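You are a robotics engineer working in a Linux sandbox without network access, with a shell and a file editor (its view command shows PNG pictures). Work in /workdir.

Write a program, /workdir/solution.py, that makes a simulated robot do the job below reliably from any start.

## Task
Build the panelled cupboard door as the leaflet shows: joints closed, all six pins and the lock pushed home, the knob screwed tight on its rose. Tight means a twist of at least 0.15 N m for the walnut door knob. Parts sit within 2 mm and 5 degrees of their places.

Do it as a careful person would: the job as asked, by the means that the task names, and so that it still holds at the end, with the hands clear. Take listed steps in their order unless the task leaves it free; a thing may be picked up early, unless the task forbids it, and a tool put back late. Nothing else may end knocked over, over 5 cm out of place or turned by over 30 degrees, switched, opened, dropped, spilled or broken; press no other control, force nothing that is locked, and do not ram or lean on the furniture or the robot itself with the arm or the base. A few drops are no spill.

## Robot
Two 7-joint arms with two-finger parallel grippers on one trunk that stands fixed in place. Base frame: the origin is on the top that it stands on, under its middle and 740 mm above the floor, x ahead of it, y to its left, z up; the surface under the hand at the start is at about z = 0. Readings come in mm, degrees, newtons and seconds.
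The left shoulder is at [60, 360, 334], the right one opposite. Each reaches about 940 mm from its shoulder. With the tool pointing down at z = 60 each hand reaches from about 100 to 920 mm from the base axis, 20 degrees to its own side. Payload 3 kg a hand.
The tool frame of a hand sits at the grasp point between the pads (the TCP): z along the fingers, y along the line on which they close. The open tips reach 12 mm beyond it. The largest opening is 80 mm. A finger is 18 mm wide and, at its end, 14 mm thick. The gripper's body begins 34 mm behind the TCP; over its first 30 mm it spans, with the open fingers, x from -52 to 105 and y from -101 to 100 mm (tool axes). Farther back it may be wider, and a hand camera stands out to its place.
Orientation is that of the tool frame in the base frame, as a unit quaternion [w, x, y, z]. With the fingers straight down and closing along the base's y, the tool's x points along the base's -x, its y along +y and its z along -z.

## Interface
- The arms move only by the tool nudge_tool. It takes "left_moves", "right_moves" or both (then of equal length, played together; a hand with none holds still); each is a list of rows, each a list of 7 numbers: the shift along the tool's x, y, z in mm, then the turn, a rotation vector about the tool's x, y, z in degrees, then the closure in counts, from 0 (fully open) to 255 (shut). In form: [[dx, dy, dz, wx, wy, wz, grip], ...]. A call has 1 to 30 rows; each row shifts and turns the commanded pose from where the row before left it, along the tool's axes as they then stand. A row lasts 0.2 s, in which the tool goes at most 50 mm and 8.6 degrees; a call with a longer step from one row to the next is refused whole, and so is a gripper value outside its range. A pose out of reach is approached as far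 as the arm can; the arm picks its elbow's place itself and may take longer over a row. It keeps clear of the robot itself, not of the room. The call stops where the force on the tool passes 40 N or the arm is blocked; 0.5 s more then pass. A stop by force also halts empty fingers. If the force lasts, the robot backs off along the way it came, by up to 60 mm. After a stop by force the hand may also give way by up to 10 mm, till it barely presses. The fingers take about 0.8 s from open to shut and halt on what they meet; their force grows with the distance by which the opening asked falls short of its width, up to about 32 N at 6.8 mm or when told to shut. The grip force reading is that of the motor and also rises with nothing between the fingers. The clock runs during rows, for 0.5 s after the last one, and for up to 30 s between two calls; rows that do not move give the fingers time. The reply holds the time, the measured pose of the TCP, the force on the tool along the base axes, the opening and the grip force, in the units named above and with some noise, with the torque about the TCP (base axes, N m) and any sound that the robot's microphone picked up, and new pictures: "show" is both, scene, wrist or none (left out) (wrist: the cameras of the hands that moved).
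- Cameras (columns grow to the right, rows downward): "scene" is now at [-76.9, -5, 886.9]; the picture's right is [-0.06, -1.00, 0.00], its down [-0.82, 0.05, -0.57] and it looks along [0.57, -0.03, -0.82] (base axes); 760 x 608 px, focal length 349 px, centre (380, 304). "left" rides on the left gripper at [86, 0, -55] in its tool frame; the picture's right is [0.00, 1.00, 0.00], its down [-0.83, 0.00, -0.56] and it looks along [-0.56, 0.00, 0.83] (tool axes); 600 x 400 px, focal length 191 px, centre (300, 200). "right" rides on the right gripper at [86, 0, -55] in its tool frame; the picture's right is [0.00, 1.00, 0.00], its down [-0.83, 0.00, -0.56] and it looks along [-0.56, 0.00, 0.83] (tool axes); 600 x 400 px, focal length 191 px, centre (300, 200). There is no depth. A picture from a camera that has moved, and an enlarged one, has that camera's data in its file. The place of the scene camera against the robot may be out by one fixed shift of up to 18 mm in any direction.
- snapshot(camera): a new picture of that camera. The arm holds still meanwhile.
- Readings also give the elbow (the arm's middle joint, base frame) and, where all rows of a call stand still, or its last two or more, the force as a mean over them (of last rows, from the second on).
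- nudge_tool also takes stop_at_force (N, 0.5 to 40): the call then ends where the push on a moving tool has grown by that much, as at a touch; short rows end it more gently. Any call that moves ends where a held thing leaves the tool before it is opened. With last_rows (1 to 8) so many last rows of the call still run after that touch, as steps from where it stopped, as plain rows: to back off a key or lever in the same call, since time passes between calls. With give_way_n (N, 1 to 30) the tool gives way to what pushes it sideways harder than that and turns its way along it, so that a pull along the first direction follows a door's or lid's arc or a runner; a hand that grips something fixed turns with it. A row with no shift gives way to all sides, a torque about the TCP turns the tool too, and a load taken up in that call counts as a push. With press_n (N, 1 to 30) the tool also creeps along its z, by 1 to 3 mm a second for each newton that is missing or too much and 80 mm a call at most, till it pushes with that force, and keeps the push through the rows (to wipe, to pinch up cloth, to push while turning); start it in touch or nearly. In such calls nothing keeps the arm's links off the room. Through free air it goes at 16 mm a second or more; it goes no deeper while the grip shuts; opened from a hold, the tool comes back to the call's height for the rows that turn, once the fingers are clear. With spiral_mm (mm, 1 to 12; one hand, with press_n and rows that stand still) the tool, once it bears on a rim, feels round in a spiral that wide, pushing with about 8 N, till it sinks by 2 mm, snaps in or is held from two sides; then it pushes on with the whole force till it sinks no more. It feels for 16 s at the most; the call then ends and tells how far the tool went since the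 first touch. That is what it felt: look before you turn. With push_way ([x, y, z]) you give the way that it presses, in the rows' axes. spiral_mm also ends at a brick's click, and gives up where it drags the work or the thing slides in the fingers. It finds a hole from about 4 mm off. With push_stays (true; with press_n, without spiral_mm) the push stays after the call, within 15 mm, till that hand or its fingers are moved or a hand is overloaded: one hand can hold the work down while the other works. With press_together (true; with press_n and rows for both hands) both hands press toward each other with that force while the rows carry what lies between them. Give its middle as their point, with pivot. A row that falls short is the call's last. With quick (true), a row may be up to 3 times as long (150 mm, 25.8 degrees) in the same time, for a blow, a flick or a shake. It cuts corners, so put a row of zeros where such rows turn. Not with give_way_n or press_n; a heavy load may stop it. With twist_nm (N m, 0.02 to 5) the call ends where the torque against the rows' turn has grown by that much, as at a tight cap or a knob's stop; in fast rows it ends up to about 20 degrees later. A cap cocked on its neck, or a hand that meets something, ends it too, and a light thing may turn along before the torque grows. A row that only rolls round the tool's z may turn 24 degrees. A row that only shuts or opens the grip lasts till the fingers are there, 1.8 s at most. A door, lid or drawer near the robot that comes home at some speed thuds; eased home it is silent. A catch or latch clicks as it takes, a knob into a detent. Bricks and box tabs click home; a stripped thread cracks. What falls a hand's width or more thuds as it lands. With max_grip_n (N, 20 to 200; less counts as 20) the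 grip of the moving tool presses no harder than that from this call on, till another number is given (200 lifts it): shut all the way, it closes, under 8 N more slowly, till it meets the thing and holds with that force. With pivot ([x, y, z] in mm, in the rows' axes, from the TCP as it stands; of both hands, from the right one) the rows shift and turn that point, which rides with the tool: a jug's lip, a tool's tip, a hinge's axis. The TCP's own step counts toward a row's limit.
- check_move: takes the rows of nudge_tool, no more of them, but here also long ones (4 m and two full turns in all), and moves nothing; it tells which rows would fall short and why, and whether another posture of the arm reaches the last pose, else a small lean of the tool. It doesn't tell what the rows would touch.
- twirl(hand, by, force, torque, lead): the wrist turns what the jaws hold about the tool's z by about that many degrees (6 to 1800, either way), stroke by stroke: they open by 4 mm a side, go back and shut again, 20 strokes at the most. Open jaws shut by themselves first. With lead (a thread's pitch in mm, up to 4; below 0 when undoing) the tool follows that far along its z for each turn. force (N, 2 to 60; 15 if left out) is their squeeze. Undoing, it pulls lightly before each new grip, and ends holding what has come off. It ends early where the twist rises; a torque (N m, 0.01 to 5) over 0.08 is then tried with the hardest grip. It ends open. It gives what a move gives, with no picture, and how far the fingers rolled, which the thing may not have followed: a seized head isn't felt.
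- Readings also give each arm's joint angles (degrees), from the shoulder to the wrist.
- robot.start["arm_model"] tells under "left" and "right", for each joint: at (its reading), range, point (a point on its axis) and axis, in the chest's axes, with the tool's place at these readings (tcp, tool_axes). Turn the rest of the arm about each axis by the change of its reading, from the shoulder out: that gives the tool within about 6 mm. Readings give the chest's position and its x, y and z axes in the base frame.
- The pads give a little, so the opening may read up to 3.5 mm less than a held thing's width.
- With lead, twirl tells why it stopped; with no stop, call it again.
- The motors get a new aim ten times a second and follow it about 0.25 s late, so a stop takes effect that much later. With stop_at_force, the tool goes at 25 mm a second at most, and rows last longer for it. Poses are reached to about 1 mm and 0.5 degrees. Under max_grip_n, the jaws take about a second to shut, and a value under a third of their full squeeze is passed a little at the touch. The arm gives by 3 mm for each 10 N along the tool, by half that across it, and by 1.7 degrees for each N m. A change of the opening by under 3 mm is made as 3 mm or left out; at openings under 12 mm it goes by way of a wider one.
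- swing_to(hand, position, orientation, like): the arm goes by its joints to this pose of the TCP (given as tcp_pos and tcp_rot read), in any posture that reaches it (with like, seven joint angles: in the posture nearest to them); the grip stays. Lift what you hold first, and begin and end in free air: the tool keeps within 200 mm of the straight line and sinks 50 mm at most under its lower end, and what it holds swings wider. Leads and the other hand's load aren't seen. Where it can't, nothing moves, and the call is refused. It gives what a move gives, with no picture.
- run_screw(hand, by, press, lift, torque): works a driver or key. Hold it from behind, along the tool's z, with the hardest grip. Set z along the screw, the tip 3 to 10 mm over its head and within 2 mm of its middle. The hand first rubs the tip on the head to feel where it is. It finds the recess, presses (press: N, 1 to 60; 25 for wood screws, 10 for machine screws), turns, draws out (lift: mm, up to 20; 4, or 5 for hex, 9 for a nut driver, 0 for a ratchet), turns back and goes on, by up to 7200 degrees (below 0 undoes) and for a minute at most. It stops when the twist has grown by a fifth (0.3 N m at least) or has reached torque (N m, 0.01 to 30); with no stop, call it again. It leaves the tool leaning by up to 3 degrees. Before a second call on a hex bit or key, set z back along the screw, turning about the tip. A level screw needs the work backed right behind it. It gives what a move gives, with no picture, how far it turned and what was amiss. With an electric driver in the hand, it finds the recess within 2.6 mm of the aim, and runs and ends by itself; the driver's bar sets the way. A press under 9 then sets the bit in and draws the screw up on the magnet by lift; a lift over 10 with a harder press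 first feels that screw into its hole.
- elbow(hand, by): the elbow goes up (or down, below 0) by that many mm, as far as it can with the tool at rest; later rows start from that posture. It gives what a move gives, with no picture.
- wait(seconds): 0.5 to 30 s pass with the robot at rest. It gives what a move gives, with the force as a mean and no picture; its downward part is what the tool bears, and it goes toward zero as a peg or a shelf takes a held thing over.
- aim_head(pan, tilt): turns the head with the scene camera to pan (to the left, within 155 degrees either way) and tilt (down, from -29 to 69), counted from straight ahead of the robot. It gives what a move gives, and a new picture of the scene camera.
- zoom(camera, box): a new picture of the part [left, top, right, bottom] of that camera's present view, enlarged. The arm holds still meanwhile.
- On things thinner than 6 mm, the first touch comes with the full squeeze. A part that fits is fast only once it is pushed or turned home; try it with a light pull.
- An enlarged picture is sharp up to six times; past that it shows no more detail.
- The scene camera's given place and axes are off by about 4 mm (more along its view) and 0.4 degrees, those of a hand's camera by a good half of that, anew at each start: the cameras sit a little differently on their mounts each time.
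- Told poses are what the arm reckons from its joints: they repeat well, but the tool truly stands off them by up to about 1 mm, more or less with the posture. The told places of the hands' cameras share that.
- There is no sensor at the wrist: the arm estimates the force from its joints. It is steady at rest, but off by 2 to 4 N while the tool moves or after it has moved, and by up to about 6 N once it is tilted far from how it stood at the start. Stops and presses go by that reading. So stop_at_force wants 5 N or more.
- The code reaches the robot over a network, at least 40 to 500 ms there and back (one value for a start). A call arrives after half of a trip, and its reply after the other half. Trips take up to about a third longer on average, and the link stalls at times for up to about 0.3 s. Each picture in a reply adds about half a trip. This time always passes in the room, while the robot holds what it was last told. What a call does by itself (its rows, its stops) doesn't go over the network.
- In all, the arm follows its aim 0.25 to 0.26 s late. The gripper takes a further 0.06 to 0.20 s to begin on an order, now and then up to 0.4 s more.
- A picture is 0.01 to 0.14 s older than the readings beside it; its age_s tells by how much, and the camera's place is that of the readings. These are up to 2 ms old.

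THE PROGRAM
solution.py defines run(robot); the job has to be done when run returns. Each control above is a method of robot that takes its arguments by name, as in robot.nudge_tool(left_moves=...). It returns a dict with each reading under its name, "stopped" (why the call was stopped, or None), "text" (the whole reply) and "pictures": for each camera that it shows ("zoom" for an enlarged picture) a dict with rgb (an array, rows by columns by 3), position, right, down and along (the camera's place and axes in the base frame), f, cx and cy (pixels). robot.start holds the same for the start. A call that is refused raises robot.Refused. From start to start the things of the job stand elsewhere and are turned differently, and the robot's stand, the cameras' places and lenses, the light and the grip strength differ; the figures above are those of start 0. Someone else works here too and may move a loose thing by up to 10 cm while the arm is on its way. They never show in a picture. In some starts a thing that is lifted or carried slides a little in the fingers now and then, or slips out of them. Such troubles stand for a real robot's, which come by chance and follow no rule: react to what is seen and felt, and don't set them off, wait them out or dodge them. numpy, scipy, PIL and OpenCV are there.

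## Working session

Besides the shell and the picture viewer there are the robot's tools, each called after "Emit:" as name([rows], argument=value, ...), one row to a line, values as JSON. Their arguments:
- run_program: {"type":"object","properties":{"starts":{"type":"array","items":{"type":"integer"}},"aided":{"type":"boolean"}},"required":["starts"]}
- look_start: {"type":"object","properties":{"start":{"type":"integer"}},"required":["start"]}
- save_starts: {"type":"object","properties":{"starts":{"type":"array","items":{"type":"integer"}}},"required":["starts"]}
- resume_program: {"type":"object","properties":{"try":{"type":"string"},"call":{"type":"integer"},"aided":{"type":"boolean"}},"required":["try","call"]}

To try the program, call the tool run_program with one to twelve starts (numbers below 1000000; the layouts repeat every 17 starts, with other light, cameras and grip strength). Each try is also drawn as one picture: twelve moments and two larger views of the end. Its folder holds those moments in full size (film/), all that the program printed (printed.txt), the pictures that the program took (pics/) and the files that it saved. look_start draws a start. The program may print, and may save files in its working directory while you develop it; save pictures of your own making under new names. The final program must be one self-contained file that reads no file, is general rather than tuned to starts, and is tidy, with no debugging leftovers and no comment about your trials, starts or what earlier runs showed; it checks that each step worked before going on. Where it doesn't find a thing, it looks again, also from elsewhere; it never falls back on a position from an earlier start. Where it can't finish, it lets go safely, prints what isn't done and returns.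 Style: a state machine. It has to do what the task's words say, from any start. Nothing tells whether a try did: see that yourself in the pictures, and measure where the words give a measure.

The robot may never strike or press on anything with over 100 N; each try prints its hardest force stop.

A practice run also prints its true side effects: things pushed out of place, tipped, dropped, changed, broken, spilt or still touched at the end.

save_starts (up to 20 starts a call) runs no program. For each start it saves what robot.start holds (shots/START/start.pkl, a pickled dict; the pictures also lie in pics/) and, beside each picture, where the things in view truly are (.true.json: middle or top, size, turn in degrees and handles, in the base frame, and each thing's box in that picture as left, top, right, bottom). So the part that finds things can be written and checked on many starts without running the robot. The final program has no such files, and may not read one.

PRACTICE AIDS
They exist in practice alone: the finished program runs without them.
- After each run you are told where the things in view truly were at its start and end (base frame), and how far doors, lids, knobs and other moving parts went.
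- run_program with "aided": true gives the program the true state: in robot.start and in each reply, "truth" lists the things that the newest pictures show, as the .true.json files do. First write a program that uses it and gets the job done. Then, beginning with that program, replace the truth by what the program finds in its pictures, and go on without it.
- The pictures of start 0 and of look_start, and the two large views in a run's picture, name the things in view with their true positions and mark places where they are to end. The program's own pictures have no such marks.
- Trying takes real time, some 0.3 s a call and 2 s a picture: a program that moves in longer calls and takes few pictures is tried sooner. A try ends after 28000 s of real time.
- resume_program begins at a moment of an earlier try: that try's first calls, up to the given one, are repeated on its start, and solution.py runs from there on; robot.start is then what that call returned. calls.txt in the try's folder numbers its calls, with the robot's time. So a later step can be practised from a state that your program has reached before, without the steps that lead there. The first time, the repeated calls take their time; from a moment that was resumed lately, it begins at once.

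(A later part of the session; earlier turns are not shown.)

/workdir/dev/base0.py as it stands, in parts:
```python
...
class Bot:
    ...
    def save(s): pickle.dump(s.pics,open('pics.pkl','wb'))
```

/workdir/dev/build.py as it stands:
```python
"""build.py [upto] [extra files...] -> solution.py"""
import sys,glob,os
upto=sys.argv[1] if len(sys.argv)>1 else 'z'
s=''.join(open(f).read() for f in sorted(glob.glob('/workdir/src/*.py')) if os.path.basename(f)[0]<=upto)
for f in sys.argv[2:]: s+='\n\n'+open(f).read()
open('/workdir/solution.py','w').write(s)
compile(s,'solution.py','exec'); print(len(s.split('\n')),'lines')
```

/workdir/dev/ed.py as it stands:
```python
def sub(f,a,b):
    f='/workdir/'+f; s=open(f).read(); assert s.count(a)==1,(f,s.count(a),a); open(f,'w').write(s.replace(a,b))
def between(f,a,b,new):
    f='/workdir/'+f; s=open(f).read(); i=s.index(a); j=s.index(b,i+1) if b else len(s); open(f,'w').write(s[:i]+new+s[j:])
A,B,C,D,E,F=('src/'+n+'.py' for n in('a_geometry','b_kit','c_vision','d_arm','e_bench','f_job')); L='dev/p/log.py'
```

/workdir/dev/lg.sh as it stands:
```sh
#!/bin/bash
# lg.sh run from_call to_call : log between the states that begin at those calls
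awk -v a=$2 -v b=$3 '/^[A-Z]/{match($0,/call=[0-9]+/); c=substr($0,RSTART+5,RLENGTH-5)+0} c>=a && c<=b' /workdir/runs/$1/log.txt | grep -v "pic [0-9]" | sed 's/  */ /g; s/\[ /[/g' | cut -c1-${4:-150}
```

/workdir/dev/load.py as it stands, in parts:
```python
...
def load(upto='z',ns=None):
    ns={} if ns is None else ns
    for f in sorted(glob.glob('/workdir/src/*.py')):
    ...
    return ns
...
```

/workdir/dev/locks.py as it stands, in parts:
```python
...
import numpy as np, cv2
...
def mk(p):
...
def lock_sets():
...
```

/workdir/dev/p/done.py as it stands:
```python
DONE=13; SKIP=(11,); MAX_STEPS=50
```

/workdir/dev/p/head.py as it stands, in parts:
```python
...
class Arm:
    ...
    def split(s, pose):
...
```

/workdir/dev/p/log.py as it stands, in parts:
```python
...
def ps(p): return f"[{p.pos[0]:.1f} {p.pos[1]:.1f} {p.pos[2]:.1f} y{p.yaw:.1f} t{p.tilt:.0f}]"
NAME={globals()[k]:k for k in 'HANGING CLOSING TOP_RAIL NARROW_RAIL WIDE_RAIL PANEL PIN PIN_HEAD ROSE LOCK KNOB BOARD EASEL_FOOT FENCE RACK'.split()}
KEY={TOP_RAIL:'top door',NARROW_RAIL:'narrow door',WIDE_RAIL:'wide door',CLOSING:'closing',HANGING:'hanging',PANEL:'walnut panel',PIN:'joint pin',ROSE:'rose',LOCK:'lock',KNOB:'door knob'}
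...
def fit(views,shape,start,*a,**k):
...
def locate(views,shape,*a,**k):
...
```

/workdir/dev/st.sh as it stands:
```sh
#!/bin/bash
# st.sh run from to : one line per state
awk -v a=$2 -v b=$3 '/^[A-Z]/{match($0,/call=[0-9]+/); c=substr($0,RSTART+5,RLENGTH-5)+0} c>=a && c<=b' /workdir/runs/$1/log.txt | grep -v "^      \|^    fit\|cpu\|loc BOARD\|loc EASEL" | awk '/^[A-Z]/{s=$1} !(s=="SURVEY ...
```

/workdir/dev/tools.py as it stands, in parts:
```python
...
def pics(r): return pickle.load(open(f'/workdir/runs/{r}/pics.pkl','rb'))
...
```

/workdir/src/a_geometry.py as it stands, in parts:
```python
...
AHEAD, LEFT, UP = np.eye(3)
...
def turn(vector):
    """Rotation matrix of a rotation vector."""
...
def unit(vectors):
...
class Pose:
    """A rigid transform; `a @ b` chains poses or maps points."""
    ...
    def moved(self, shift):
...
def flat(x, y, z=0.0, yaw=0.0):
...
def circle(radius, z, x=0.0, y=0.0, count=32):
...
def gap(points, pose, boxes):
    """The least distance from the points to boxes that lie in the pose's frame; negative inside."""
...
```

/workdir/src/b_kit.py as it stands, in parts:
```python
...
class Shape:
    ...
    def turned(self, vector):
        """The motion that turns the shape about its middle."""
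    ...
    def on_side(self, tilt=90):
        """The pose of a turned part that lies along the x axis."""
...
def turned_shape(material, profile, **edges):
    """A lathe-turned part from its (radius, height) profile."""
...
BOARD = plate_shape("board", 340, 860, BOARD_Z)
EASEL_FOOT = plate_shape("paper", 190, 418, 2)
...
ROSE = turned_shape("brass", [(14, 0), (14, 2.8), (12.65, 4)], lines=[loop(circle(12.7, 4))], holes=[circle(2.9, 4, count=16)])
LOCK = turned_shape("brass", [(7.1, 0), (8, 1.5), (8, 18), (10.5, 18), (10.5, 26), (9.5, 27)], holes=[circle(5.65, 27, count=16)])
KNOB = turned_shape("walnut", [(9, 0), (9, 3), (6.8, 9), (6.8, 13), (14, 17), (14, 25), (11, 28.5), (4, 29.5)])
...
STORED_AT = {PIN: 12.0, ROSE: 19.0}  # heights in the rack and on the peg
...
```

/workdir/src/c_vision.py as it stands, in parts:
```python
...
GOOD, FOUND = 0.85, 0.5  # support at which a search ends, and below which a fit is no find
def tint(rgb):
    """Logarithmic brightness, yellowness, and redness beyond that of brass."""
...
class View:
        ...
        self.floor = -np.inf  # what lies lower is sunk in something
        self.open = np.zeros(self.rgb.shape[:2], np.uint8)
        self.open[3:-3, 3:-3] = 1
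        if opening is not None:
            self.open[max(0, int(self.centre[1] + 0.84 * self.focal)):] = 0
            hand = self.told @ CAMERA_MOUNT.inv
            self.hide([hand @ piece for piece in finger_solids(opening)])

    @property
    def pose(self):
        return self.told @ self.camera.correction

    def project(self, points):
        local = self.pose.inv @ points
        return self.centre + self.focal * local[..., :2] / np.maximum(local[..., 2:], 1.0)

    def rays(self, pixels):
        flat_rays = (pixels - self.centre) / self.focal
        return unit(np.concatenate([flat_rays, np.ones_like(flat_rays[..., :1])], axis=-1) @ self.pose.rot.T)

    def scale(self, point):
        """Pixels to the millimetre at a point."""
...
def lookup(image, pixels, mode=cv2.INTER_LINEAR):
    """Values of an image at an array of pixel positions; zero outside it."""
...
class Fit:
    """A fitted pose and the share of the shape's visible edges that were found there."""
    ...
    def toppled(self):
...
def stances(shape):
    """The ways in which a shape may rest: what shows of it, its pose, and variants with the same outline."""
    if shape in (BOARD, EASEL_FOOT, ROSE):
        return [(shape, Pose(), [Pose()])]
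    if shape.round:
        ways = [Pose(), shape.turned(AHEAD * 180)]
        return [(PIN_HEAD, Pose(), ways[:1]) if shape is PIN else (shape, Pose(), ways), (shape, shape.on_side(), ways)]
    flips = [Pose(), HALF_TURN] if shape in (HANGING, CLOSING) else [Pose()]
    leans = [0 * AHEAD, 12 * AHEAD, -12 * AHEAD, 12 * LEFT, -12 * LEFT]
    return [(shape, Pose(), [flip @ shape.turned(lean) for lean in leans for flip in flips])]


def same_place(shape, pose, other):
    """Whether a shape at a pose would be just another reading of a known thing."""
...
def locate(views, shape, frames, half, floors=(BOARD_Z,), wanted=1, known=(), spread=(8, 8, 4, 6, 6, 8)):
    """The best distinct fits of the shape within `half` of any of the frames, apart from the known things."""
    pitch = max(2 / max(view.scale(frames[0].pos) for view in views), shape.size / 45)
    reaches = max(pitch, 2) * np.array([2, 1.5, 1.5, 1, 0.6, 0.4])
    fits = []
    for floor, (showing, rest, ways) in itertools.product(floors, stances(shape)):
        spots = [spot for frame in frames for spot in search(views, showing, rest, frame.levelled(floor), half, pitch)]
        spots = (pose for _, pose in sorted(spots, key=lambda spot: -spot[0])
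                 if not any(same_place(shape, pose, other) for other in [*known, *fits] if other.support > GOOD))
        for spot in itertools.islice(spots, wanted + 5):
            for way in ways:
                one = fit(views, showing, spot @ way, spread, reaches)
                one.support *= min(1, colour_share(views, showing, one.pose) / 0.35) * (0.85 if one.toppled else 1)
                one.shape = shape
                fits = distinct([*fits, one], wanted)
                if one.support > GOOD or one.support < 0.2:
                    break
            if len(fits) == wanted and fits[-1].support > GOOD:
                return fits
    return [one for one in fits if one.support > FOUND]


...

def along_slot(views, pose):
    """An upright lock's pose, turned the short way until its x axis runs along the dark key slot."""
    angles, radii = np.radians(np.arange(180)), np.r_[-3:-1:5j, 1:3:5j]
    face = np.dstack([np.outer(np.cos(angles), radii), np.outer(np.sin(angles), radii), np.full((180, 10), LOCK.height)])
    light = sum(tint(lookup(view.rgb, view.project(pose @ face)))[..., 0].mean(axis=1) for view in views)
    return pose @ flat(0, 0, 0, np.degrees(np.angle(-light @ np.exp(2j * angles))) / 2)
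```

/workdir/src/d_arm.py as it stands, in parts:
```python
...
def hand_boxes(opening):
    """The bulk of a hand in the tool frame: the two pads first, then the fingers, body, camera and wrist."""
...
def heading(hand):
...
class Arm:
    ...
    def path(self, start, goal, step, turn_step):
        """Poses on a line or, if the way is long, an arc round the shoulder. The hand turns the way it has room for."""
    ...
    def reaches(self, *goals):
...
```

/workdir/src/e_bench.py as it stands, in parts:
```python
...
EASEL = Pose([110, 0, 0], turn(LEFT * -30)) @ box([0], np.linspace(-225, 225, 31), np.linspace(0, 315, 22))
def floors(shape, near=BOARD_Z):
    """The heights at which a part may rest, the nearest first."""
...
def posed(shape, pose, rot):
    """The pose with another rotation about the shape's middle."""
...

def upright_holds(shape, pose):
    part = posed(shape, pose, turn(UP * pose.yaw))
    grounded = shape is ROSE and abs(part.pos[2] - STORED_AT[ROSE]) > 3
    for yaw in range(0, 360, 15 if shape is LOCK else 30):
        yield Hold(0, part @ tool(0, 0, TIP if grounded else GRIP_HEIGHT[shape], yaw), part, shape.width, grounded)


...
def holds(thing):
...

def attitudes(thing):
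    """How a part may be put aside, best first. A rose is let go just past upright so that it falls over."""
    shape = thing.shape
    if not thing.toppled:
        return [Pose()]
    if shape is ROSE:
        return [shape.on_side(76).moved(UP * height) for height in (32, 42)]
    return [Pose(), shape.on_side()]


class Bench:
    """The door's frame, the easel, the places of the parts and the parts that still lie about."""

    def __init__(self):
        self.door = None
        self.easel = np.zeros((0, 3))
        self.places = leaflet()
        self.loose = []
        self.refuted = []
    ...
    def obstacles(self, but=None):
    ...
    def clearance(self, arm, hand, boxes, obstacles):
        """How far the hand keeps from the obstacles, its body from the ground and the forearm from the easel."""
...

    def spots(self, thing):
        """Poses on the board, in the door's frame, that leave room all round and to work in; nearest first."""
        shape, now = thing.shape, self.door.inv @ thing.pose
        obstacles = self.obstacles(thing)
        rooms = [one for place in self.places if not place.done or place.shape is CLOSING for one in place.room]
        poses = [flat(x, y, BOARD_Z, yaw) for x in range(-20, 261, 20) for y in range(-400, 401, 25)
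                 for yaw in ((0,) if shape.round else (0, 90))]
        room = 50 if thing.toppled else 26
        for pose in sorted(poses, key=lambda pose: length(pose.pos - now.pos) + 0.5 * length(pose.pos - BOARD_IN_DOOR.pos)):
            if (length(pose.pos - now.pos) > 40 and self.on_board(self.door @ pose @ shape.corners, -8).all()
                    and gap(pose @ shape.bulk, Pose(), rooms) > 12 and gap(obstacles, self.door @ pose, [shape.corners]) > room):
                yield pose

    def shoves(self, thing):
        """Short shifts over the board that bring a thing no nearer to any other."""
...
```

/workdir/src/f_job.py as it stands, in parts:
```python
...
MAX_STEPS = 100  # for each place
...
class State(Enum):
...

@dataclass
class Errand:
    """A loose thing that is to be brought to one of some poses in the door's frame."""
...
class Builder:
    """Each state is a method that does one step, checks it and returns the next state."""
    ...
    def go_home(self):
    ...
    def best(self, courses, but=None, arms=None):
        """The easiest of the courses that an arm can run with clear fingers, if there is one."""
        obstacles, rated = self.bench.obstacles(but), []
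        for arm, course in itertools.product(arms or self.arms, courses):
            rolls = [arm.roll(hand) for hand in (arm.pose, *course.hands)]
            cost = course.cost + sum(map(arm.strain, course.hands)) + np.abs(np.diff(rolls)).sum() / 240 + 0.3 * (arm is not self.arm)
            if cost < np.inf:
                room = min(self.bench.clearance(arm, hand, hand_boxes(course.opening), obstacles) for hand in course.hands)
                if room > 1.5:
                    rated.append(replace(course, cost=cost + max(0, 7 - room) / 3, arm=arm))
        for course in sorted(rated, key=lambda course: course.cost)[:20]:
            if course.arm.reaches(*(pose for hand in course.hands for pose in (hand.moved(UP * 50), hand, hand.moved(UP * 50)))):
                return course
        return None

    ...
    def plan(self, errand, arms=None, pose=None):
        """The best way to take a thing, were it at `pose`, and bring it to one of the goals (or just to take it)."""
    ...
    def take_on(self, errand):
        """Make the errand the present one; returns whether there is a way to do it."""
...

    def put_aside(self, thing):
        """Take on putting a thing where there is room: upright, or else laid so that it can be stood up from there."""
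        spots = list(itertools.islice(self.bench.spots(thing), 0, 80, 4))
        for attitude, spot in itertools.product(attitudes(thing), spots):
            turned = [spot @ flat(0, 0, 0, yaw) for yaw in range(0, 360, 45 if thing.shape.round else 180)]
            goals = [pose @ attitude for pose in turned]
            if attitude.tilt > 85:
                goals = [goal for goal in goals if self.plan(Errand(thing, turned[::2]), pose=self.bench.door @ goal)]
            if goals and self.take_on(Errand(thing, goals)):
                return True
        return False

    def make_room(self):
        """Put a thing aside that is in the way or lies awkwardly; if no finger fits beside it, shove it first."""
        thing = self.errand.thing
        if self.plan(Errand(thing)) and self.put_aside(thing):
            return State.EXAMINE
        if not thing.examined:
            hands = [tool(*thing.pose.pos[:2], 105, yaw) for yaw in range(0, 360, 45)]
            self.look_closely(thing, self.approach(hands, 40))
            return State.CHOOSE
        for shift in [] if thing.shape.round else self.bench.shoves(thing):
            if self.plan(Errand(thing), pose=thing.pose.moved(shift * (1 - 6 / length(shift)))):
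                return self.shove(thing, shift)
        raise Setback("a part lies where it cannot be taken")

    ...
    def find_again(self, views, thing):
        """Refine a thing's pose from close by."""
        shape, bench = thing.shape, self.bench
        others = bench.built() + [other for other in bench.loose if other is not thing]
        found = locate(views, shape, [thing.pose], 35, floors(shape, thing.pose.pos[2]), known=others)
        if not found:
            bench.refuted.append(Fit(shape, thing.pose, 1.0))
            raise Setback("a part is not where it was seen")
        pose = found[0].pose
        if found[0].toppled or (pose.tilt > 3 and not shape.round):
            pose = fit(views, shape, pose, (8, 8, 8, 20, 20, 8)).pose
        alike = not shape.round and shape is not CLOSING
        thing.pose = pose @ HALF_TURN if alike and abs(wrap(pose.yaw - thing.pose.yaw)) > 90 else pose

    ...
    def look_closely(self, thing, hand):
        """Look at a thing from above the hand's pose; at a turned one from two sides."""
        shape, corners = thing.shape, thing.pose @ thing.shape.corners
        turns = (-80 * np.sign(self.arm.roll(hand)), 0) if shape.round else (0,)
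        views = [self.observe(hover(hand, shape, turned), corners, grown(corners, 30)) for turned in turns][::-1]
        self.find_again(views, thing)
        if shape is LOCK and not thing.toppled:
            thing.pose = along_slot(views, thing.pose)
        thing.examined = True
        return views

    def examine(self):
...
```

View /workdir/dev/roses.png

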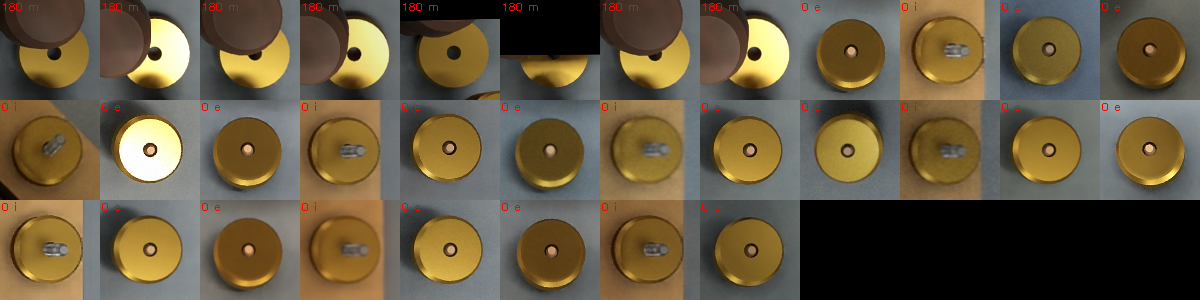

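```bash
cd /workdir && python3 - <<'E'
import sys; sys.path.insert(0,'/workdir/dev')
from ed import *
sub(B,"LOCK = turned_shape","""ROSE_BACK = turned_shape("brass", [(12.65, 0), (14, 1.2), (14, 4)], holes=ROSE.holes)
LOCK = turned_shape""")
sub(C,"""    if shape in (BOARD, EASEL_FOOT, ROSE):
        return [(shape, Pose(), [Pose()])]
""","""    if shape in (BOARD, EASEL_FOOT):
        return [(shape, Pose(), [Pose()])]
    if shape is ROSE:
        return [(side, Pose(), [Pose()]) for side in (ROSE, ROSE_BACK)]
""")
sub(C,"def along_slot(","""def chamfer(view, pose):
    \"\"\"How much the light on a rose's near rim differs from that on its face; its back has no chamfer.\"\"\"
    face, rim = circle(11, ROSE.height), circle(13.2, ROSE.height)
    near = unit(rim * [1, 1, 0]) @ unit((pose.inv @ view.pose.pos) * [1, 1, 0]) > -0.3
    face, rim = (tint(lookup(view.rgb, view.project(pose @ ring[near])))[:, 0] for ring in (face, rim))
    return np.median(np.abs(rim - face))


def along_slot(""")
sub(F,"""        for shift in [] if thing.shape.round else self.bench.shoves(thing):
""","""        if any(self.plan(Errand(other)) and self.put_aside(other) for other in self.bench.neighbours(thing)):
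            return State.EXAMINE
        for shift in [] if thing.shape.round else self.bench.shoves(thing):
""")
sub(F,"if no finger fits beside it, shove it first.","if no finger fits beside it, move a neighbour or shove it.")
sub(E,"    def spots(self, thing):","""    def neighbours(self, thing):
        \"\"\"The loose things that leave no room for a finger beside a thing, the nearest first.\"\"\"
        def distance(other):
            return gap(other.pose @ other.shape.bulk, thing.pose, [thing.shape.corners])

        return sorted((other for other in self.loose if other is not thing and distance(other) < 22), key=distance)

    def spots(self, thing):""")
E
cat > dev/roses2.py <<'E'
from locks import *
S=pickle.load(open('/workdir/dev/roses.pkl','rb')); out={}
for r,i,p,t in S:
    if p['name'].startswith('insp'): continue
    v=mk(p); pose=flat(*t['centre'][:2],t['foot_top_z'][0])
    F=[fit([v],s,pose,(3,3,1,1,1,1)) for s in(ROSE,ROSE_BACK)]
    out.setdefault(t['tilt']>90,[]).append(f"{F[0].support:.2f}/{F[1].support:.2f}:{chamfer(v,F[0].pose):.2f}/{chamfer(v,F[1].pose):.2f}")
for k,v in out.items(): print(k,*v)
E
cd dev; python3 roses2.py
```

```text
False 0.83/0.79:0.29/0.27 0.88/0.82:0.36/0.38 0.86/0.72:0.19/0.21 0.90/0.80:0.10/0.12 0.85/0.78:0.23/0.22 0.92/0.82:0.33/0.32 0.96/0.81:0.60/0.65 0.90/0.79:1.07/0.99 0.82/0.79:0.21/0.23 0.93/0.75:0.33/0.37 0.82/0.79:0.31/0.28 0.92/0.82:0.29/0.24 0.80/0.78:0.29/0.32 0.92/0.82:0.41/0.37 0.83/0.79:0.27/0.28 0.92/0.82:0.28/0.29 0.96/0.82:0.58/0.54 0.87/0.83:0.99/0.76 0.82/0.76:0.28/0.28 0.90/0.82:0.25/0.25 0.89/0.79:0.24/0.21 0.90/0.78:0.14/0.16 0.83/0.77:0.25/0.25 0.93/0.82:0.44/0.47 0.80/0.75:0.26/0.27 0.92/0.79:0.40/0.37 0.86/0.78:0.32/0.28 0.92/0.80:0.40/0.41 0.82/0.79:0.27/0.28 0.86/0.82:0.38/0.38 0.91/0.78:0.22/0.18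 0.83/0.81:0.15/0.17
True 0.45/0.57:0.03/0.03 0.44/0.53:0.01/0.02 0.46/0.53:0.05/0.06 0.42/0.55:0.02/0.03 0.52/0.80:0.04/0.04 0.72/0.95:0.00/0.00 0.45/0.50:0.04/0.05 0.42/0.58:0.02/0.02 0.44/0.55:0.03/0.03 0.43/0.54:0.02/0.01
```

```bash
cd /workdir && python3 - <<'E'
import sys; sys.path.insert(0,'/workdir/dev')
from ed import *
sub(F,"""        thing.examined = True
        return views
""","""        if shape is ROSE and not thing.stored and max(chamfer(view, thing.pose) for view in views) < 0.08:
            thing.pose = thing.pose @ shape.turned(AHEAD * 180)
        thing.examined = True
""")
sub(C,"""    @property
    def evidence(self):""","""    @property
    def stored(self):
        return abs(self.pose.pos[2] - STORED_AT[self.shape]) < 3

    @property
    def evidence(self):""")
sub(E,"""def upright_holds(shape, pose):
    part = posed(shape, pose, turn(UP * pose.yaw))
    grounded = shape is ROSE and abs(part.pos[2] - STORED_AT[ROSE]) > 3
""","""def upright_holds(shape, pose):
    part = posed(shape, pose, turn(UP * pose.yaw))
    grounded = shape is ROSE and not on_peg(part)
""")
sub(C,"""    @property
    def stored(self):
        return abs(self.pose.pos[2] - STORED_AT[self.shape]) < 3

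""","")
sub(F,"not thing.stored","not on_peg(thing.pose)")
sub(E,"@dataclass\nclass Hold:","""def on_peg(rose):
    return abs(rose.pos[2] - STORED_AT[ROSE]) < 3


@dataclass
class Hold:""")
sub(L,"PIN_HEAD ROSE","PIN_HEAD ROSE ROSE_BACK")
E
echo "DONE=13; MAX_STEPS=70" > dev/p/done.py; python3 dev/build.py z dev/p/log.py dev/p/done.py; tail -1 runs/027_start1/calls.txt
```

```text
1798 lines
1570 2650.7 s nudge_tool
```

Emit:
resume_program(try="027_start1", call=1570, aided=true)

```text
start 1: the program ran to its end; ended at 3327 s after 640 calls; force stops 0; side effects: none; picture: runs/028_start1/film.png
truly, at the start (base frame, mm): top door rail middle [480.0, -217.0, 19.0], turned -87.0 degrees; narrow door rail middle [480.0, -140.0, 19.0], turned 88.0 degrees; wide door rail middle [479.0, -373.0, 19.0], turned -62.0 degrees; raised walnut panel middle [417.0, 249.0, 19.0], turned 111.0 degrees; raised walnut panel middle [458.0, 350.0, 19.0], turned 86.0 degrees; closing stile middle [629.0, 31.0, 25.0], turned -87.0 degrees; red joint pin middle [562.0, 225.0, 29.0], turned 90.0 degrees; red joint pin middle [562.0, 267.0, 29.0], turned 90.0 degrees; red joint pin middle [562.0, 309.0, 29.0], turned 90.0 degrees; red joint pin middle [604.0, 225.0, 29.0], turned 90.0 degrees; red joint pin middle [604.0, 267.0, 29.0], turned 90.0 degrees; red joint pin middle [604.0, 309.0, 29.0], turned 90.0 degrees; brass lock barrel middle [716.0, 175.0, 23.0], turned -89.0 degrees; brass knob rose middle [672.0, 245.0, 21.0], turned 90.0 degrees; walnut door knob middle [640.0, 444.0, 24.0], turned 173.0 degrees; cupboard door kit board middle [550.0, 45.0, 12.0], turned 90.0 degrees
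truly, at the end (base frame, mm): top door rail middle [501.0, -43.0, 19.0], turned 90.0 degrees; narrow door rail middle [501.0, 41.0, 19.0], turned 90.0 degrees; wide door rail middle [501.0, 130.0, 19.0], turned 90.0 degrees; raised walnut panel middle [500.0, 81.0, 19.0], turned 90.0 degrees; raised walnut panel middle [500.0, 1.0, 19.0], turned 90.0 degrees; closing stile middle [563.0, 45.0, 25.0], turned 90.0 degrees; red joint pin middle [557.0, 129.0, 29.0], turned -85.0 degrees; red joint pin middle [445.0, -43.0, 29.0], turned 31.0 degrees; red joint pin middle [444.0, 40.0, 29.0], turned 59.0 degrees; red joint pin middle [557.0, -44.0, 29.0], turned 32.0 degrees; red joint pin middle [557.0, 40.0, 29.0], turned 150.0 degrees; red joint pin middle [445.0, 129.0, 29.0], turned 90.0 degrees; brass lock barrel middle [674.0, 21.0, 23.0], turned -89.0 degrees; brass knob rose middle [617.0, 82.0, 11.0], turned -157.0 degrees; walnut door knob middle [679.0, 71.0, 24.0], turned 171.0 degrees
Not done: rose, lock, knob, squaring up (last trouble: a part lies where it cannot be taken).
MAKE_ROOM rose: a part lies where it cannot be tak @137 x8
real 1116 cpu 227
```

```bash
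cd /workdir && dev/st.sh 028_start1 128 142 200 | sed 's/true [^;]*;//g' | head; grep -c "check " runs/028_start1/log.txt; cat > dev/fake.py <<'E'
from locks import *
np.set_printoptions(precision=1,suppress=True,linewidth=200)
class Fake:
    Refused=RuntimeError
    def __init__(s): s.start=pickle.load(open(sorted(glob.glob('/workdir/shots/*/start.pkl'))[0],'rb'))
    def check_move(s,**k): return {'text':'ok'}
def builder(done,door=flat(439,45)):
    b=Builder(Fake()); b.bench.door=door; b.bench.easel=door@flat(-192,51)@EASEL
    for p in b.bench.places[:done]: p.at,p.done=p.home,True
    b.place=b.bench.places[done]; return b
E
cat > dev/t1.py <<'E'
from fake import *
b=builder(13); d=b.bench.door
r=Fit(ROSE,d@flat(177,36,9)@ROSE.turned(AHEAD*180)); b.bench.loose=[r,Fit(LOCK,flat(674,21,9)),Fit(KNOB,flat(679,71,9))]
ob=b.bench.obstacles(r)
for h in holds(r):
    H=h.hand.moved(UP*4); print(round(heading(h.hand)),round(180-H.tilt),H.pos,[round(b.bench.clearance(a,H,hand_boxes(35),ob),1) for a in b.arms[:1]],end=' | ')
print(b.plan(Errand(r)) is not None, b.put_aside(r))
E
cd dev; python3 t1.py | cut -c1-1800
```

```text
EXAMINE rose @131;   loc ROSE 0.87[178.7 37.0 10.3 y-1.4 t5]
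MAKE_ROOM rose @137; SETBACK a part lies where it cannot be taken;
395
0 0 [616.   81.   25.2] [np.float64(18.2)] | 0 20 [620.3  81.   27.5] [np.float64(5.8)] | 0 31 [617.4  81.   28.1] [np.float64(-5.4)] | 0 40 [616.9  81.   28.1] [np.float64(-5.0)] | 0 51 [619.8  81.   27.7] [np.float64(-14.7)] | 180 0 [616.   81.   25.2] [np.float64(18.2)] | 180 20 [611.7  81.   27.5] [np.float64(11.3)] | 180 31 [614.6  81.   28.1] [np.float64(1.8)] | 180 40 [615.1  81.   28.1] [np.float64(-7.2)] | 180 51 [612.2  81.   27.7] [np.float64(-13.7)] | 45 0 [616.   81.   25.2] [np.float64(4.6)] | 45 20 [619.   84.   27.5] [np.float64(1.5)] | 45 31 [617.   82.   28.1] [np.float64(-13.1)] | 45 40 [616.7  81.7  28.1] [np.float64(-2.5)] | 45 51 [618.7  83.7  27.7] [np.float64(-6.9)] | -135 0 [616.   81.   25.2] [np.float64(4.6)] | -135 20 [613.   78.   27.5] [np.float64(1.6)] | -135 31 [615.   80.   28.1] [np.float64(1.6)] | -135 40 [615.3  80.3  28.1] [np.float64(-11.3)] | -135 51 [613.3  78.3  27.7] [np.float64(-20.3)] | 90 0 [616.   81.   25.2] [np.float64(2.5)] | 90 20 [616.   85.3  27.5] [np.float64(2.0)] | 90 31 [616.   82.4  28.1] [np.float64(-6.8)] | 90 40 [616.   81.9  28.1] [np.float64(-8.7)] | 90 51 [616.   84.8  27.7] [np.float64(-14.6)] | -90 0 [616.   81.   25.2] [np.float64(2.5)] | -90 20 [616.   76.7  27.5] [np.float64(2.5)] | -90 31 [616.   79.6  28.1] [np.float64(-2.0)] | -90 40 [616.   80.1  28.1] [np.float64(-7.6)] | -90 51 [616.   77.2  27.7] [np.float64(-9.2)] | 135 0 [616.   81.   25.2] [np.float64(4.1)] | 135 20 [613.   84.   27.5] [np.float64(1.3)] | 135 31 [615.   82.   28.1] [np.float64(-6.4)] | 135 40 [615.3  81.7  28.1] [np.float64(-8.9)] | 135 51 [613.3  83.7  27.7] [np.float64(-21.0)] | -45 0 [616.   81.   25.2] [np.float64(4.1)] | -45 20 [619.   78.   27.5] [np.float64(2.8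)] | -45 31 [617.   80.   28.1] [np.float64(-7.8)] | -45 40 
```

```bash
cd /workdir && grep "check " runs/028_start1/log.txt | sed 's/[0-9.]\+/N/g' | sort | uniq -c | sort -rn | head -4; python3 - <<'E'
import sys; sys.path.insert(0,'/workdir/dev')
from ed import *
between(E,"def attitudes(thing):","class Bench",'''def attitudes(thing):
    """How a part may be put aside: righted or, failing that, still toppled. A rose is let go on edge, to fall over."""
    shape = thing.shape
    if not thing.toppled:
        return [Pose()]
    return [shape.on_side(74).moved(UP * 34), shape.turned(AHEAD * 180)] if shape is ROSE else [Pose(), shape.on_side()]


''')
between(F,"    def put_aside(self, thing):","    def make_room",'''    def put_aside(self, thing):
        """Take on putting a thing where there is room: righted, or else so that it can be righted from there."""
        spots, ways = list(itertools.islice(self.bench.spots(thing), 0, 80, 4)), attitudes(thing)
        for attitude, spot in itertools.product(ways, spots):
            turned = [spot @ flat(0, 0, 0, yaw) for yaw in range(0, 360, 45 if thing.shape.round else 180)]
            righted, goals = ([pose @ way for pose in turned] for way in (ways[0], attitude))
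            if attitude is not ways[0]:
                goals = [goal for goal in goals if self.plan(Errand(thing, righted[::2]), pose=self.bench.door @ goal)]
            if goals and self.take_on(Errand(thing, goals)):
                return True
        return False

''')
E
cat >> dev/t1.py <<'E'
print(); c=b.course; print([round(180-h.tilt) for h in c.hands],c.goal.pos,c.goal.tilt,c.hands[1].pos)
E
cd dev; python3 t1.py | tail -1; cd ..; python3 dev/build.py z dev/p/log.py dev/p/done.py; tail -1 runs/028_start1/calls.txt
```

```text
     75       check l left hand would fall short: row N (row N: the arm would meet the other arm; short by N mm and N degrees; another posture of t
     69       check l left hand would fall short: row N, N, N, N (row N: the arm would meet the other arm; short by N mm and N degrees; another po
     52       check l left hand would fall short: row N, N, N, N, N, N, N (row N: the arm would meet the other arm; short by N mm and N degrees; 
     50       check l left hand would fall short: row N, N, N, N, N, N (row N: the arm would meet the other arm; short by N mm and N degrees; ano
[31, 75] [ 20.  201.9  56.4] 74.00000000003287 [459.  257.2  49. ]
1796 lines
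2210 3326.3 s nudge_tool
```

```bash
cd /workdir && python3 - <<'E'
import sys; sys.path.insert(0,'/workdir/dev')
from ed import *
sub(F,"""            if course.arm.reaches(*(pose""","""            if course.arm is not self.arm:
                self.go_home()
            if course.arm.reaches(*(pose""")
E
python3 dev/build.py z dev/p/log.py dev/p/done.py
```

```text
1798 lines
```

Emit:
resume_program(try="028_start1", call=2210, aided=true)

```text
start 1: the program ran to its end; ended at 3822 s after 216 calls; force stops 0; side effects: none; picture: runs/029_start1/film.png
truly, at the start (base frame, mm): top door rail middle [480.0, -217.0, 19.0], turned -87.0 degrees; narrow door rail middle [480.0, -140.0, 19.0], turned 88.0 degrees; wide door rail middle [479.0, -373.0, 19.0], turned -62.0 degrees; raised walnut panel middle [417.0, 249.0, 19.0], turned 111.0 degrees; raised walnut panel middle [458.0, 350.0, 19.0], turned 86.0 degrees; closing stile middle [629.0, 31.0, 25.0], turned -87.0 degrees; red joint pin middle [562.0, 225.0, 29.0], turned 90.0 degrees; red joint pin middle [562.0, 267.0, 29.0], turned 90.0 degrees; red joint pin middle [562.0, 309.0, 29.0], turned 90.0 degrees; red joint pin middle [604.0, 225.0, 29.0], turned 90.0 degrees; red joint pin middle [604.0, 267.0, 29.0], turned 90.0 degrees; red joint pin middle [604.0, 309.0, 29.0], turned 90.0 degrees; brass lock barrel middle [716.0, 175.0, 23.0], turned -89.0 degrees; brass knob rose middle [672.0, 245.0, 21.0], turned 90.0 degrees; walnut door knob middle [640.0, 444.0, 24.0], turned 173.0 degrees; cupboard door kit board middle [550.0, 45.0, 12.0], turned 90.0 degrees
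truly, at the end (base frame, mm): top door rail middle [501.0, -43.0, 19.0], turned 90.0 degrees; narrow door rail middle [501.0, 41.0, 19.0], turned 90.0 degrees; wide door rail middle [501.0, 130.0, 19.0], turned 90.0 degrees; raised walnut panel middle [500.0, 81.0, 19.0], turned 90.0 degrees; raised walnut panel middle [500.0, 2.0, 19.0], turned 90.0 degrees; closing stile middle [563.0, 46.0, 25.0], turned 90.0 degrees; red joint pin middle [557.0, 130.0, 29.0], turned -79.0 degrees; red joint pin middle [445.0, -44.0, 29.0], turned 34.0 degrees; red joint pin middle [445.0, 40.0, 29.0], turned 57.0 degrees; red joint pin middle [557.0, -43.0, 29.0], turned 34.0 degrees; red joint pin middle [557.0, 41.0, 29.0], turned 148.0 degrees; red joint pin middle [445.0, 129.0, 29.0], turned 89.0 degrees; brass lock barrel middle [566.0, 86.0, 25.0], turned -90.0 degrees; brass knob rose middle [564.0, -1.0, 31.0], turned -76.0 degrees; walnut door knob middle [565.0, -1.0, 48.0], turned 137.0 degrees
The door is built.
real 547 cpu 23
```

```bash
cd /workdir && dev/st.sh 029_start1 30 220 250 | sed 's/door moved [^]]*\]//; s/; true [^;]*; true/; true/' | grep -v "^GRASP\|^SET_DOWN" | cut -c1-170
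```

```text
FIND_BOARD @30; 
EXAMINE rose @39; true [176.8 35.6] z[9.0, 13.0] y113 t180; loc ROSE 0.87[178.6 37.0 10.1 y-6.1 t4]
MAKE_ROOM rose @45; course left 4.79 grip [1.4 0. -10.2] -135 tilts [31, 75] w 28 goal [20.0 201.9 56.4 y-90.0 t74]
EXAMINE rose @49; true [176.8 35.6] z[9.0, 13.0] y113 t180; loc ROSE 0.94[178.1 36.4 9.0 y-56.1 t0]; course left 4.18 grip [1.4 0. -11. ] -135 tilts [31, 75] w 28 goal [2
CARRY rose @62; true [19.4 199.1] z[78.0, 114.0] y-124 t74; grip [1.5 -0. -11. ] 149.0
EXAMINE rose @77; true [24.3 215.1] z[9.0, 13.0] y-168 t0; loc ROSE 0.87[24.8 215.8 9.6 y-2.2 t1]; course left 0.78 grip [0. 0. 12.2] -2 tilts [0, 0] w 28 goal [127.0 -47
CARRY rose @89; true [127.1 -46.6] z[52.0, 57.0] y-165 t1; ; grip [0.4 0. 12.2] 0.0
INSPECT rose @107; true [125.5 -48.2] z[29.0, 33.0] y-165 t0; ; at [127.0 -47.0 28.6 y0.0 t0] done
EXAMINE lock @116; true [234.2 -25.7] z[9.0, 36.0] y-179 t0; loc LOCK 0.84[234.5 -24.8 9.1 y-0.3 t1]; course left 0.00 grip [0. 0. 31.7] 0 tilts [0, 0] w 21.0 goal [127.0
CARRY lock @128; true [126.9 38.8] z[54.0, 81.0] y-179 t0; ; grip [-0.2 0. 31.9] 0.0
INSPECT lock @139; true [126.7 39.7] z[11.0, 38.0] y-180 t0; ; at [127.0 40.1 11.6 y-0.2 t0] done
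EXAMINE knob @149; true [238.6 25.2] z[9.0, 39.0] y82 t0; loc KNOB 0.99[239.6 26.0 8.7 y-0.6 t0]; course left 0.21 grip [0. 0. 26.] -1 tilts [0, 0] w 28 goal [127.0 -47.0
CARRY knob @161; true [126.9 -46.3] z[53.0, 83.0] y81 t1; ; grip [0.2 0. 26.1] 0.0
SCREW knob @169
INSPECT knob @173; true [127.4 -45.6] z[33.0, 62.0] y48 t0; ; at [127.0 -47.1 33.9 y0.0 t0] done
CLOSE_UP @181; ; closing at [124.0 0.0 9.0 y0.0 t0]
SQUARE_UP @193; ; closing at [124.0 0.9 9.4 y0.1 t0]
SQUARE_UP @204; ; closing at [124.2 -0.2 9.5 y-0.1 t0]
FINISH @208;
```

```bash
cd /workdir && cat > dev/p/force.py <<'E'
DONE=16; MAX_STEPS=20
_insp=Builder.inspect; FORCED=set()
def insp(self):
    s=_insp(self); p=self.place
    if p not in FORCED:
        FORCED.add(p); p.done=False
        if p.shape is LOCK: p.at=p.at@flat(0,0,0,20); return State.TURN_LOCK
        return State.SCREW
    return s
Builder.inspect=insp
_cal=Builder.calibrate
def cal(self):
    for p in self.bench.places[14:]: p.done=False; p.tight=True
    return _cal(self)
Builder.calibrate=cal
E
python3 dev/build.py z dev/p/log.py dev/p/force.py; tail -1 runs/029_start1/calls.txt; python3 dev/sheet2.py /tmp/a.png 1.3 029_start1:square_up >/dev/null; python3 -c "
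from PIL import Image; im=Image.open('/tmp/a.png'); im.crop((0,0,780,520)).save('/tmp/a.png')"
```

```text
1812 lines
2426 3821.7 s swing_toTraceback (most recent call last):
    fh = fp.fileno()
         ^^^^^^^^^
AttributeError: '_idat' object has no attribute 'fileno'

During handling of the above exception, another exception occurred:

Traceback (most recent call last):
  File "/workdir/dev/sheet2.py", line 16, in <module>
    W.save(sys.argv[1])
    ~~~~~~^^^^^^^^^^^^^
ValueError: cannot write empty image
Traceback (most recent call last):
  File "<string>", line 2, in <module>
    from PIL import Image; im=Image.open('/tmp/a.png'); im.crop((0,0,780,520)).save('/tmp/a.png')
                              ~~~~~~~~~~^^^^^^^^^^^^^^
FileNotFoundError: [Errno 2] No such file or directory: '/tmp/a.png'
```

View /tmp/a.png

```text
The path /tmp/a.png does not exist. Please provide a valid path.
```

```bash
cd /workdir && python3 dev/sheet2.py /tmp/a.png 1.3 029_start1:square; python3 -c "
from PIL import Image; im=Image.open('/tmp/a.png'); im.crop((0,0,780,520)).save('/tmp/a.png')"
```

```text
(no output)
```

View /tmp/a.png

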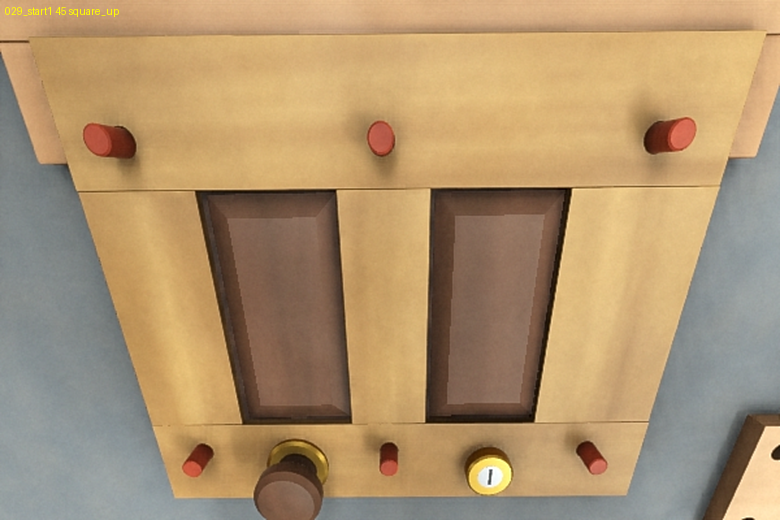

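Emit:
resume_program(try="029_start1", call=2426, aided=true)

```text
start 1: the program ran to its end; ended at 4086 s after 111 calls; force stops 0; side effects: none; picture: runs/030_start1/film.png
truly, at the start (base frame, mm): top door rail middle [480.0, -217.0, 19.0], turned -87.0 degrees; narrow door rail middle [480.0, -140.0, 19.0], turned 88.0 degrees; wide door rail middle [479.0, -373.0, 19.0], turned -62.0 degrees; raised walnut panel middle [417.0, 249.0, 19.0], turned 111.0 degrees; raised walnut panel middle [458.0, 350.0, 19.0], turned 86.0 degrees; closing stile middle [629.0, 31.0, 25.0], turned -87.0 degrees; red joint pin middle [562.0, 225.0, 29.0], turned 90.0 degrees; red joint pin middle [562.0, 267.0, 29.0], turned 90.0 degrees; red joint pin middle [562.0, 309.0, 29.0], turned 90.0 degrees; red joint pin middle [604.0, 225.0, 29.0], turned 90.0 degrees; red joint pin middle [604.0, 267.0, 29.0], turned 90.0 degrees; red joint pin middle [604.0, 309.0, 29.0], turned 90.0 degrees; brass lock barrel middle [716.0, 175.0, 23.0], turned -89.0 degrees; brass knob rose middle [672.0, 245.0, 21.0], turned 90.0 degrees; walnut door knob middle [640.0, 444.0, 24.0], turned 173.0 degrees; cupboard door kit board middle [550.0, 45.0, 12.0], turned 90.0 degrees
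truly, at the end (base frame, mm): top door rail middle [501.0, -43.0, 19.0], turned 90.0 degrees; narrow door rail middle [501.0, 41.0, 19.0], turned 90.0 degrees; wide door rail middle [501.0, 130.0, 19.0], turned 90.0 degrees; raised walnut panel middle [501.0, 81.0, 19.0], turned 90.0 degrees; raised walnut panel middle [501.0, 1.0, 19.0], turned 90.0 degrees; closing stile middle [563.0, 46.0, 25.0], turned 90.0 degrees; red joint pin middle [557.0, 130.0, 29.0], turned -80.0 degrees; red joint pin middle [445.0, -43.0, 29.0], turned 34.0 degrees; red joint pin middle [445.0, 41.0, 29.0], turned 56.0 degrees; red joint pin middle [556.0, -43.0, 29.0], turned 33.0 degrees; red joint pin middle [556.0, 41.0, 29.0], turned 147.0 degrees; red joint pin middle [444.0, 130.0, 29.0], turned 79.0 degrees; brass lock barrel middle [565.0, 86.0, 25.0], turned -88.0 degrees; brass knob rose middle [565.0, -1.0, 31.0], turned -78.0 degrees; walnut door knob middle [565.0, -1.0, 48.0], turned 142.0 degrees
The door is built.
real 401 cpu 6
```

```bash
cd /workdir && dev/st.sh 030_start1 36 120 250 | sed 's/door moved [^]]*\]//' | cut -c1-110; grep twirl runs/030_start1/log.txt | sed 's/  */ /g' | cut -c1-230; grep -h "true" runs/025_start1[0346]/log.txt | wc -l; python3 - <<'E'
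import pickle,glob
import numpy as np
for f in sorted(glob.glob('/workdir/runs/02[45]_*/pics.pkl')):
    P=pickle.load(open(f,'rb')); H=[t for p in P if p['truth'] for t in p['truth'] if 'hanging' in t['name']]
    C=[t for p in P if p['truth'] for t in p['truth'] if 'closing' in t['name']]
    if H: print(f.split('/')[-2],np.subtract(H[-1]['centre'],H[0]['centre']),H[-1]['yaw'],np.subtract(C[-1]['centre'],H[0]['centre'])[:2],end=' | ')
E
```

```text
INSPECT lock @38; true [125.9 38.3] z[11.0, 38.0] y-179 t0; ; at [126.9 39.9 11.1 y1.4 t0] done
TURN_LOCK lock @42
INSPECT lock @50; true [125.8 39.4] z[11.0, 38.0] y160 t0; ; at [126.9 39.9 11.2 y-20.1 t0] 
TURN_LOCK lock @54
INSPECT lock @61; true [126.8 39.7] z[11.0, 38.0] y-179 t0; ; at [127.0 39.9 11.6 y0.7 t0] done
INSPECT knob @69; true [125.1 -48.3] z[33.0, 62.0] y48 t0; ; at [126.9 -47.2 31.9 y0.0 t0] done
SCREW knob @73
INSPECT knob @82; true [126.7 -48.3] z[33.0, 62.0] y52 t0; ; at [126.9 -47.3 31.9 y0.0 t0] done
CLOSE_UP @90; ; closing at [124.0 0.0 9.0 y0.0 t0]
SQUARE_UP @101; ; closing at [123.8 0.4 9.6 y-0.1 t0]
FINISH @105;
 #80 twirl r [126.4 -47.7 60.9] y180 w41.7 g0 F[-2.5 -0.5 -1.8] j3=38 e513 fingers rolled: -720.0 | strokes: 6
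 #81 twirl r [126.9 -48. 59.8] y50 w42.0 g0 F[-2.4 -0.4 -3.5] j3=13 e538 the twist at the wrist rose to the torque asked for fingers rolled: 717.0 | strokes: 6 | stopped: the twist at the wrist rose to the torque asked for
341
024_start12 [1. 0. 0.] 90.0 [127.   2.] | 024_start15 [1. 0. 0.] 89.0 [124.   0.] | 024_start3 [0. 0. 0.] 90.0 [124.   0.] | 024_start4 [0. 0. 0.] 90.0 [124.   0.] | 024_start5 [0. 0. 0.] 90.0 [124.   0.] | 024_start7 [0. 0. 0.] 90.0 [124.   0.] | 025_start10 [1. 0. 0.] 90.0 [124.   0.] | 025_start11 [0. 0. 0.] 90.0 [124.   0.] | 025_start12 [0. 0. 0.] 90.0 [124.   1.] | 025_start13 [0. 0. 0.] 90.0 [124.   1.] | 025_start14 [0. 0. 0.] 90.0 [124.   0.] | 025_start16 [2. 0. 0.] 91.0 [124.   1.] | 025_start6 [0. 0. 0.] 90.0 [125.   2.] | 025_start8 [0. 0. 0.] 90.0 [124.   0.] | 
```

```bash
cd /workdir && dev/lg.sh 025_start11 533 556 | grep -v "fit\|cpu\|loc [BERLK]\|door moved" | sed 's/nudge//; s/j3=[-0-9]* e[0-9]*//' | head -32
```

```text
EXAMINE pin 1 t=828 call=533
 #535  r [121.7 222.4 105.9] y110 w79.8 g0 F[2.3 -2.9 1.5]  
 true [124.1 221.9] z[12.0, 46.0] y0 t0
 #538  r [123.8 221.5 104.8] y30 w79.8 g0 F[0.8 -0.2 -1.2]  
 true [124.1 221.9] z[12.0, 46.0] y0 t0
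 loc PIN 0.83[117.7 257.2 21.7 y-0.1 t2]
 course right 2.00 grip [0. 0. 34.] 60 tilts [0, 0] w 8 goal [6.0 -89.0 25.0 y-60.0 t0]
GRASP pin 1 t=838 call=540
 #541  r [123.9 221.5 104.8] y30 w15.2 g0 F[0.6 -0.2 -1.2]  
 #543  r [117.1 256.5 84.4] y60 w15.2 g0 F[1.3 -2. -0.4]  
 #544  r [116.8 257.2 55.7] y60 w15.2 g0 F[2.3 -0.3 1.4]  
 #545  r [116.8 257.2 55.6] y60 w0.0 g30 F[2.4 -0.4 1.3]  
 SETBACK the jaws did not close on the part
RECOVER pin 1 t=849 call=545
 #546  r [116.9 257.2 55.6] y60 w6.0 g0 F[2.4 -0.5 1.3]  
 #548  r [116.9 256.7 109.9] y60 w6.0 g0 F[1.3 0.6 -1.4]  
FIND_BOARD pin 1 t=852 call=548
 #550  r [-19.2 -423.3 302.7] y-0 w6.0 g0 F[2.6 -0.5 -1.3]  
SURVEY pin 1 t=859 call=553
 loc PIN 0.99[122.2 221.9 11.7 y-0.2 t1] 0.98[122.2 179.9 11.7 y0.0 t1] 0.96[164.4 180.0 11.5 y0.1 t1] 0.96[164.5 222.0 11.5 y-0.2 t1] 0.95[164.6 264.
CHOOSE pin 1 t=859 call=555
 course right 0.20 grip [0. 0. 34.] 60 tilts [0, 0] w 8 goal [6.0 -89.0 25.0 y-60.0 t0]
EXAMINE pin 1 t=859 call=556
 #558  r [122.6 221.7 105.2] y140 w6.0 g0 F[3.2 0.2 1.4]  
 true [124.1 222. ] z[12.0, 46.0] y-0 t0
 #561  r [123. 221.3 106. ] y60 w6.0 g0 F[-0.4 -1. 0.5]  
 true [124.1 222. ] z[12.0, 46.0] y-0 t0
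 loc PIN 0.91[123.2 220.9 11.7 y-0.3 t2]
 course right 0.18 grip [0. 0. 34.] 60 tilts [0, 0] w 8 goal [6.0 -89.0 25.0 y-60.0 t0]
```

```bash
cd /workdir && python3 - <<'E'
import sys; sys.path.insert(0,'/workdir/dev')
from ed import *
sub(F,"""        found = locate(views, shape, [thing.pose], 35, floors(shape, thing.pose.pos[2]), known=others)
""","""        heights = floors(shape, thing.pose.pos[2])
        found = locate(views, shape, [thing.pose], 8, heights[:1])
        if not found or found[0].support < 0.72:
            found = locate(views, shape, [thing.pose], 35, heights, known=others)
""")
sub(C,"""    fits = []
    for floor, (showing""","""    fits = []

    def taken(pose, things):
        return any(same_place(shape, pose, other) for other in things if other.support > GOOD)

    for floor, (showing""")
sub(C,"""        spots = (pose for _, pose in sorted(spots, key=lambda spot: -spot[0])
                 if not any(same_place(shape, pose, other) for other in [*known, *fits] if other.support > GOOD))
""","""        spots = (pose for _, pose in sorted(spots, key=lambda spot: -spot[0]) if not taken(pose, [*known, *fits]))
""")
sub(C,"""                one.shape = shape
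""","""                one.shape, one.support = shape, 0.0 if taken(one.pose, known) else one.support
""")
E
python3 dev/build.py z dev/p/log.py
```

```text
1801 lines
```

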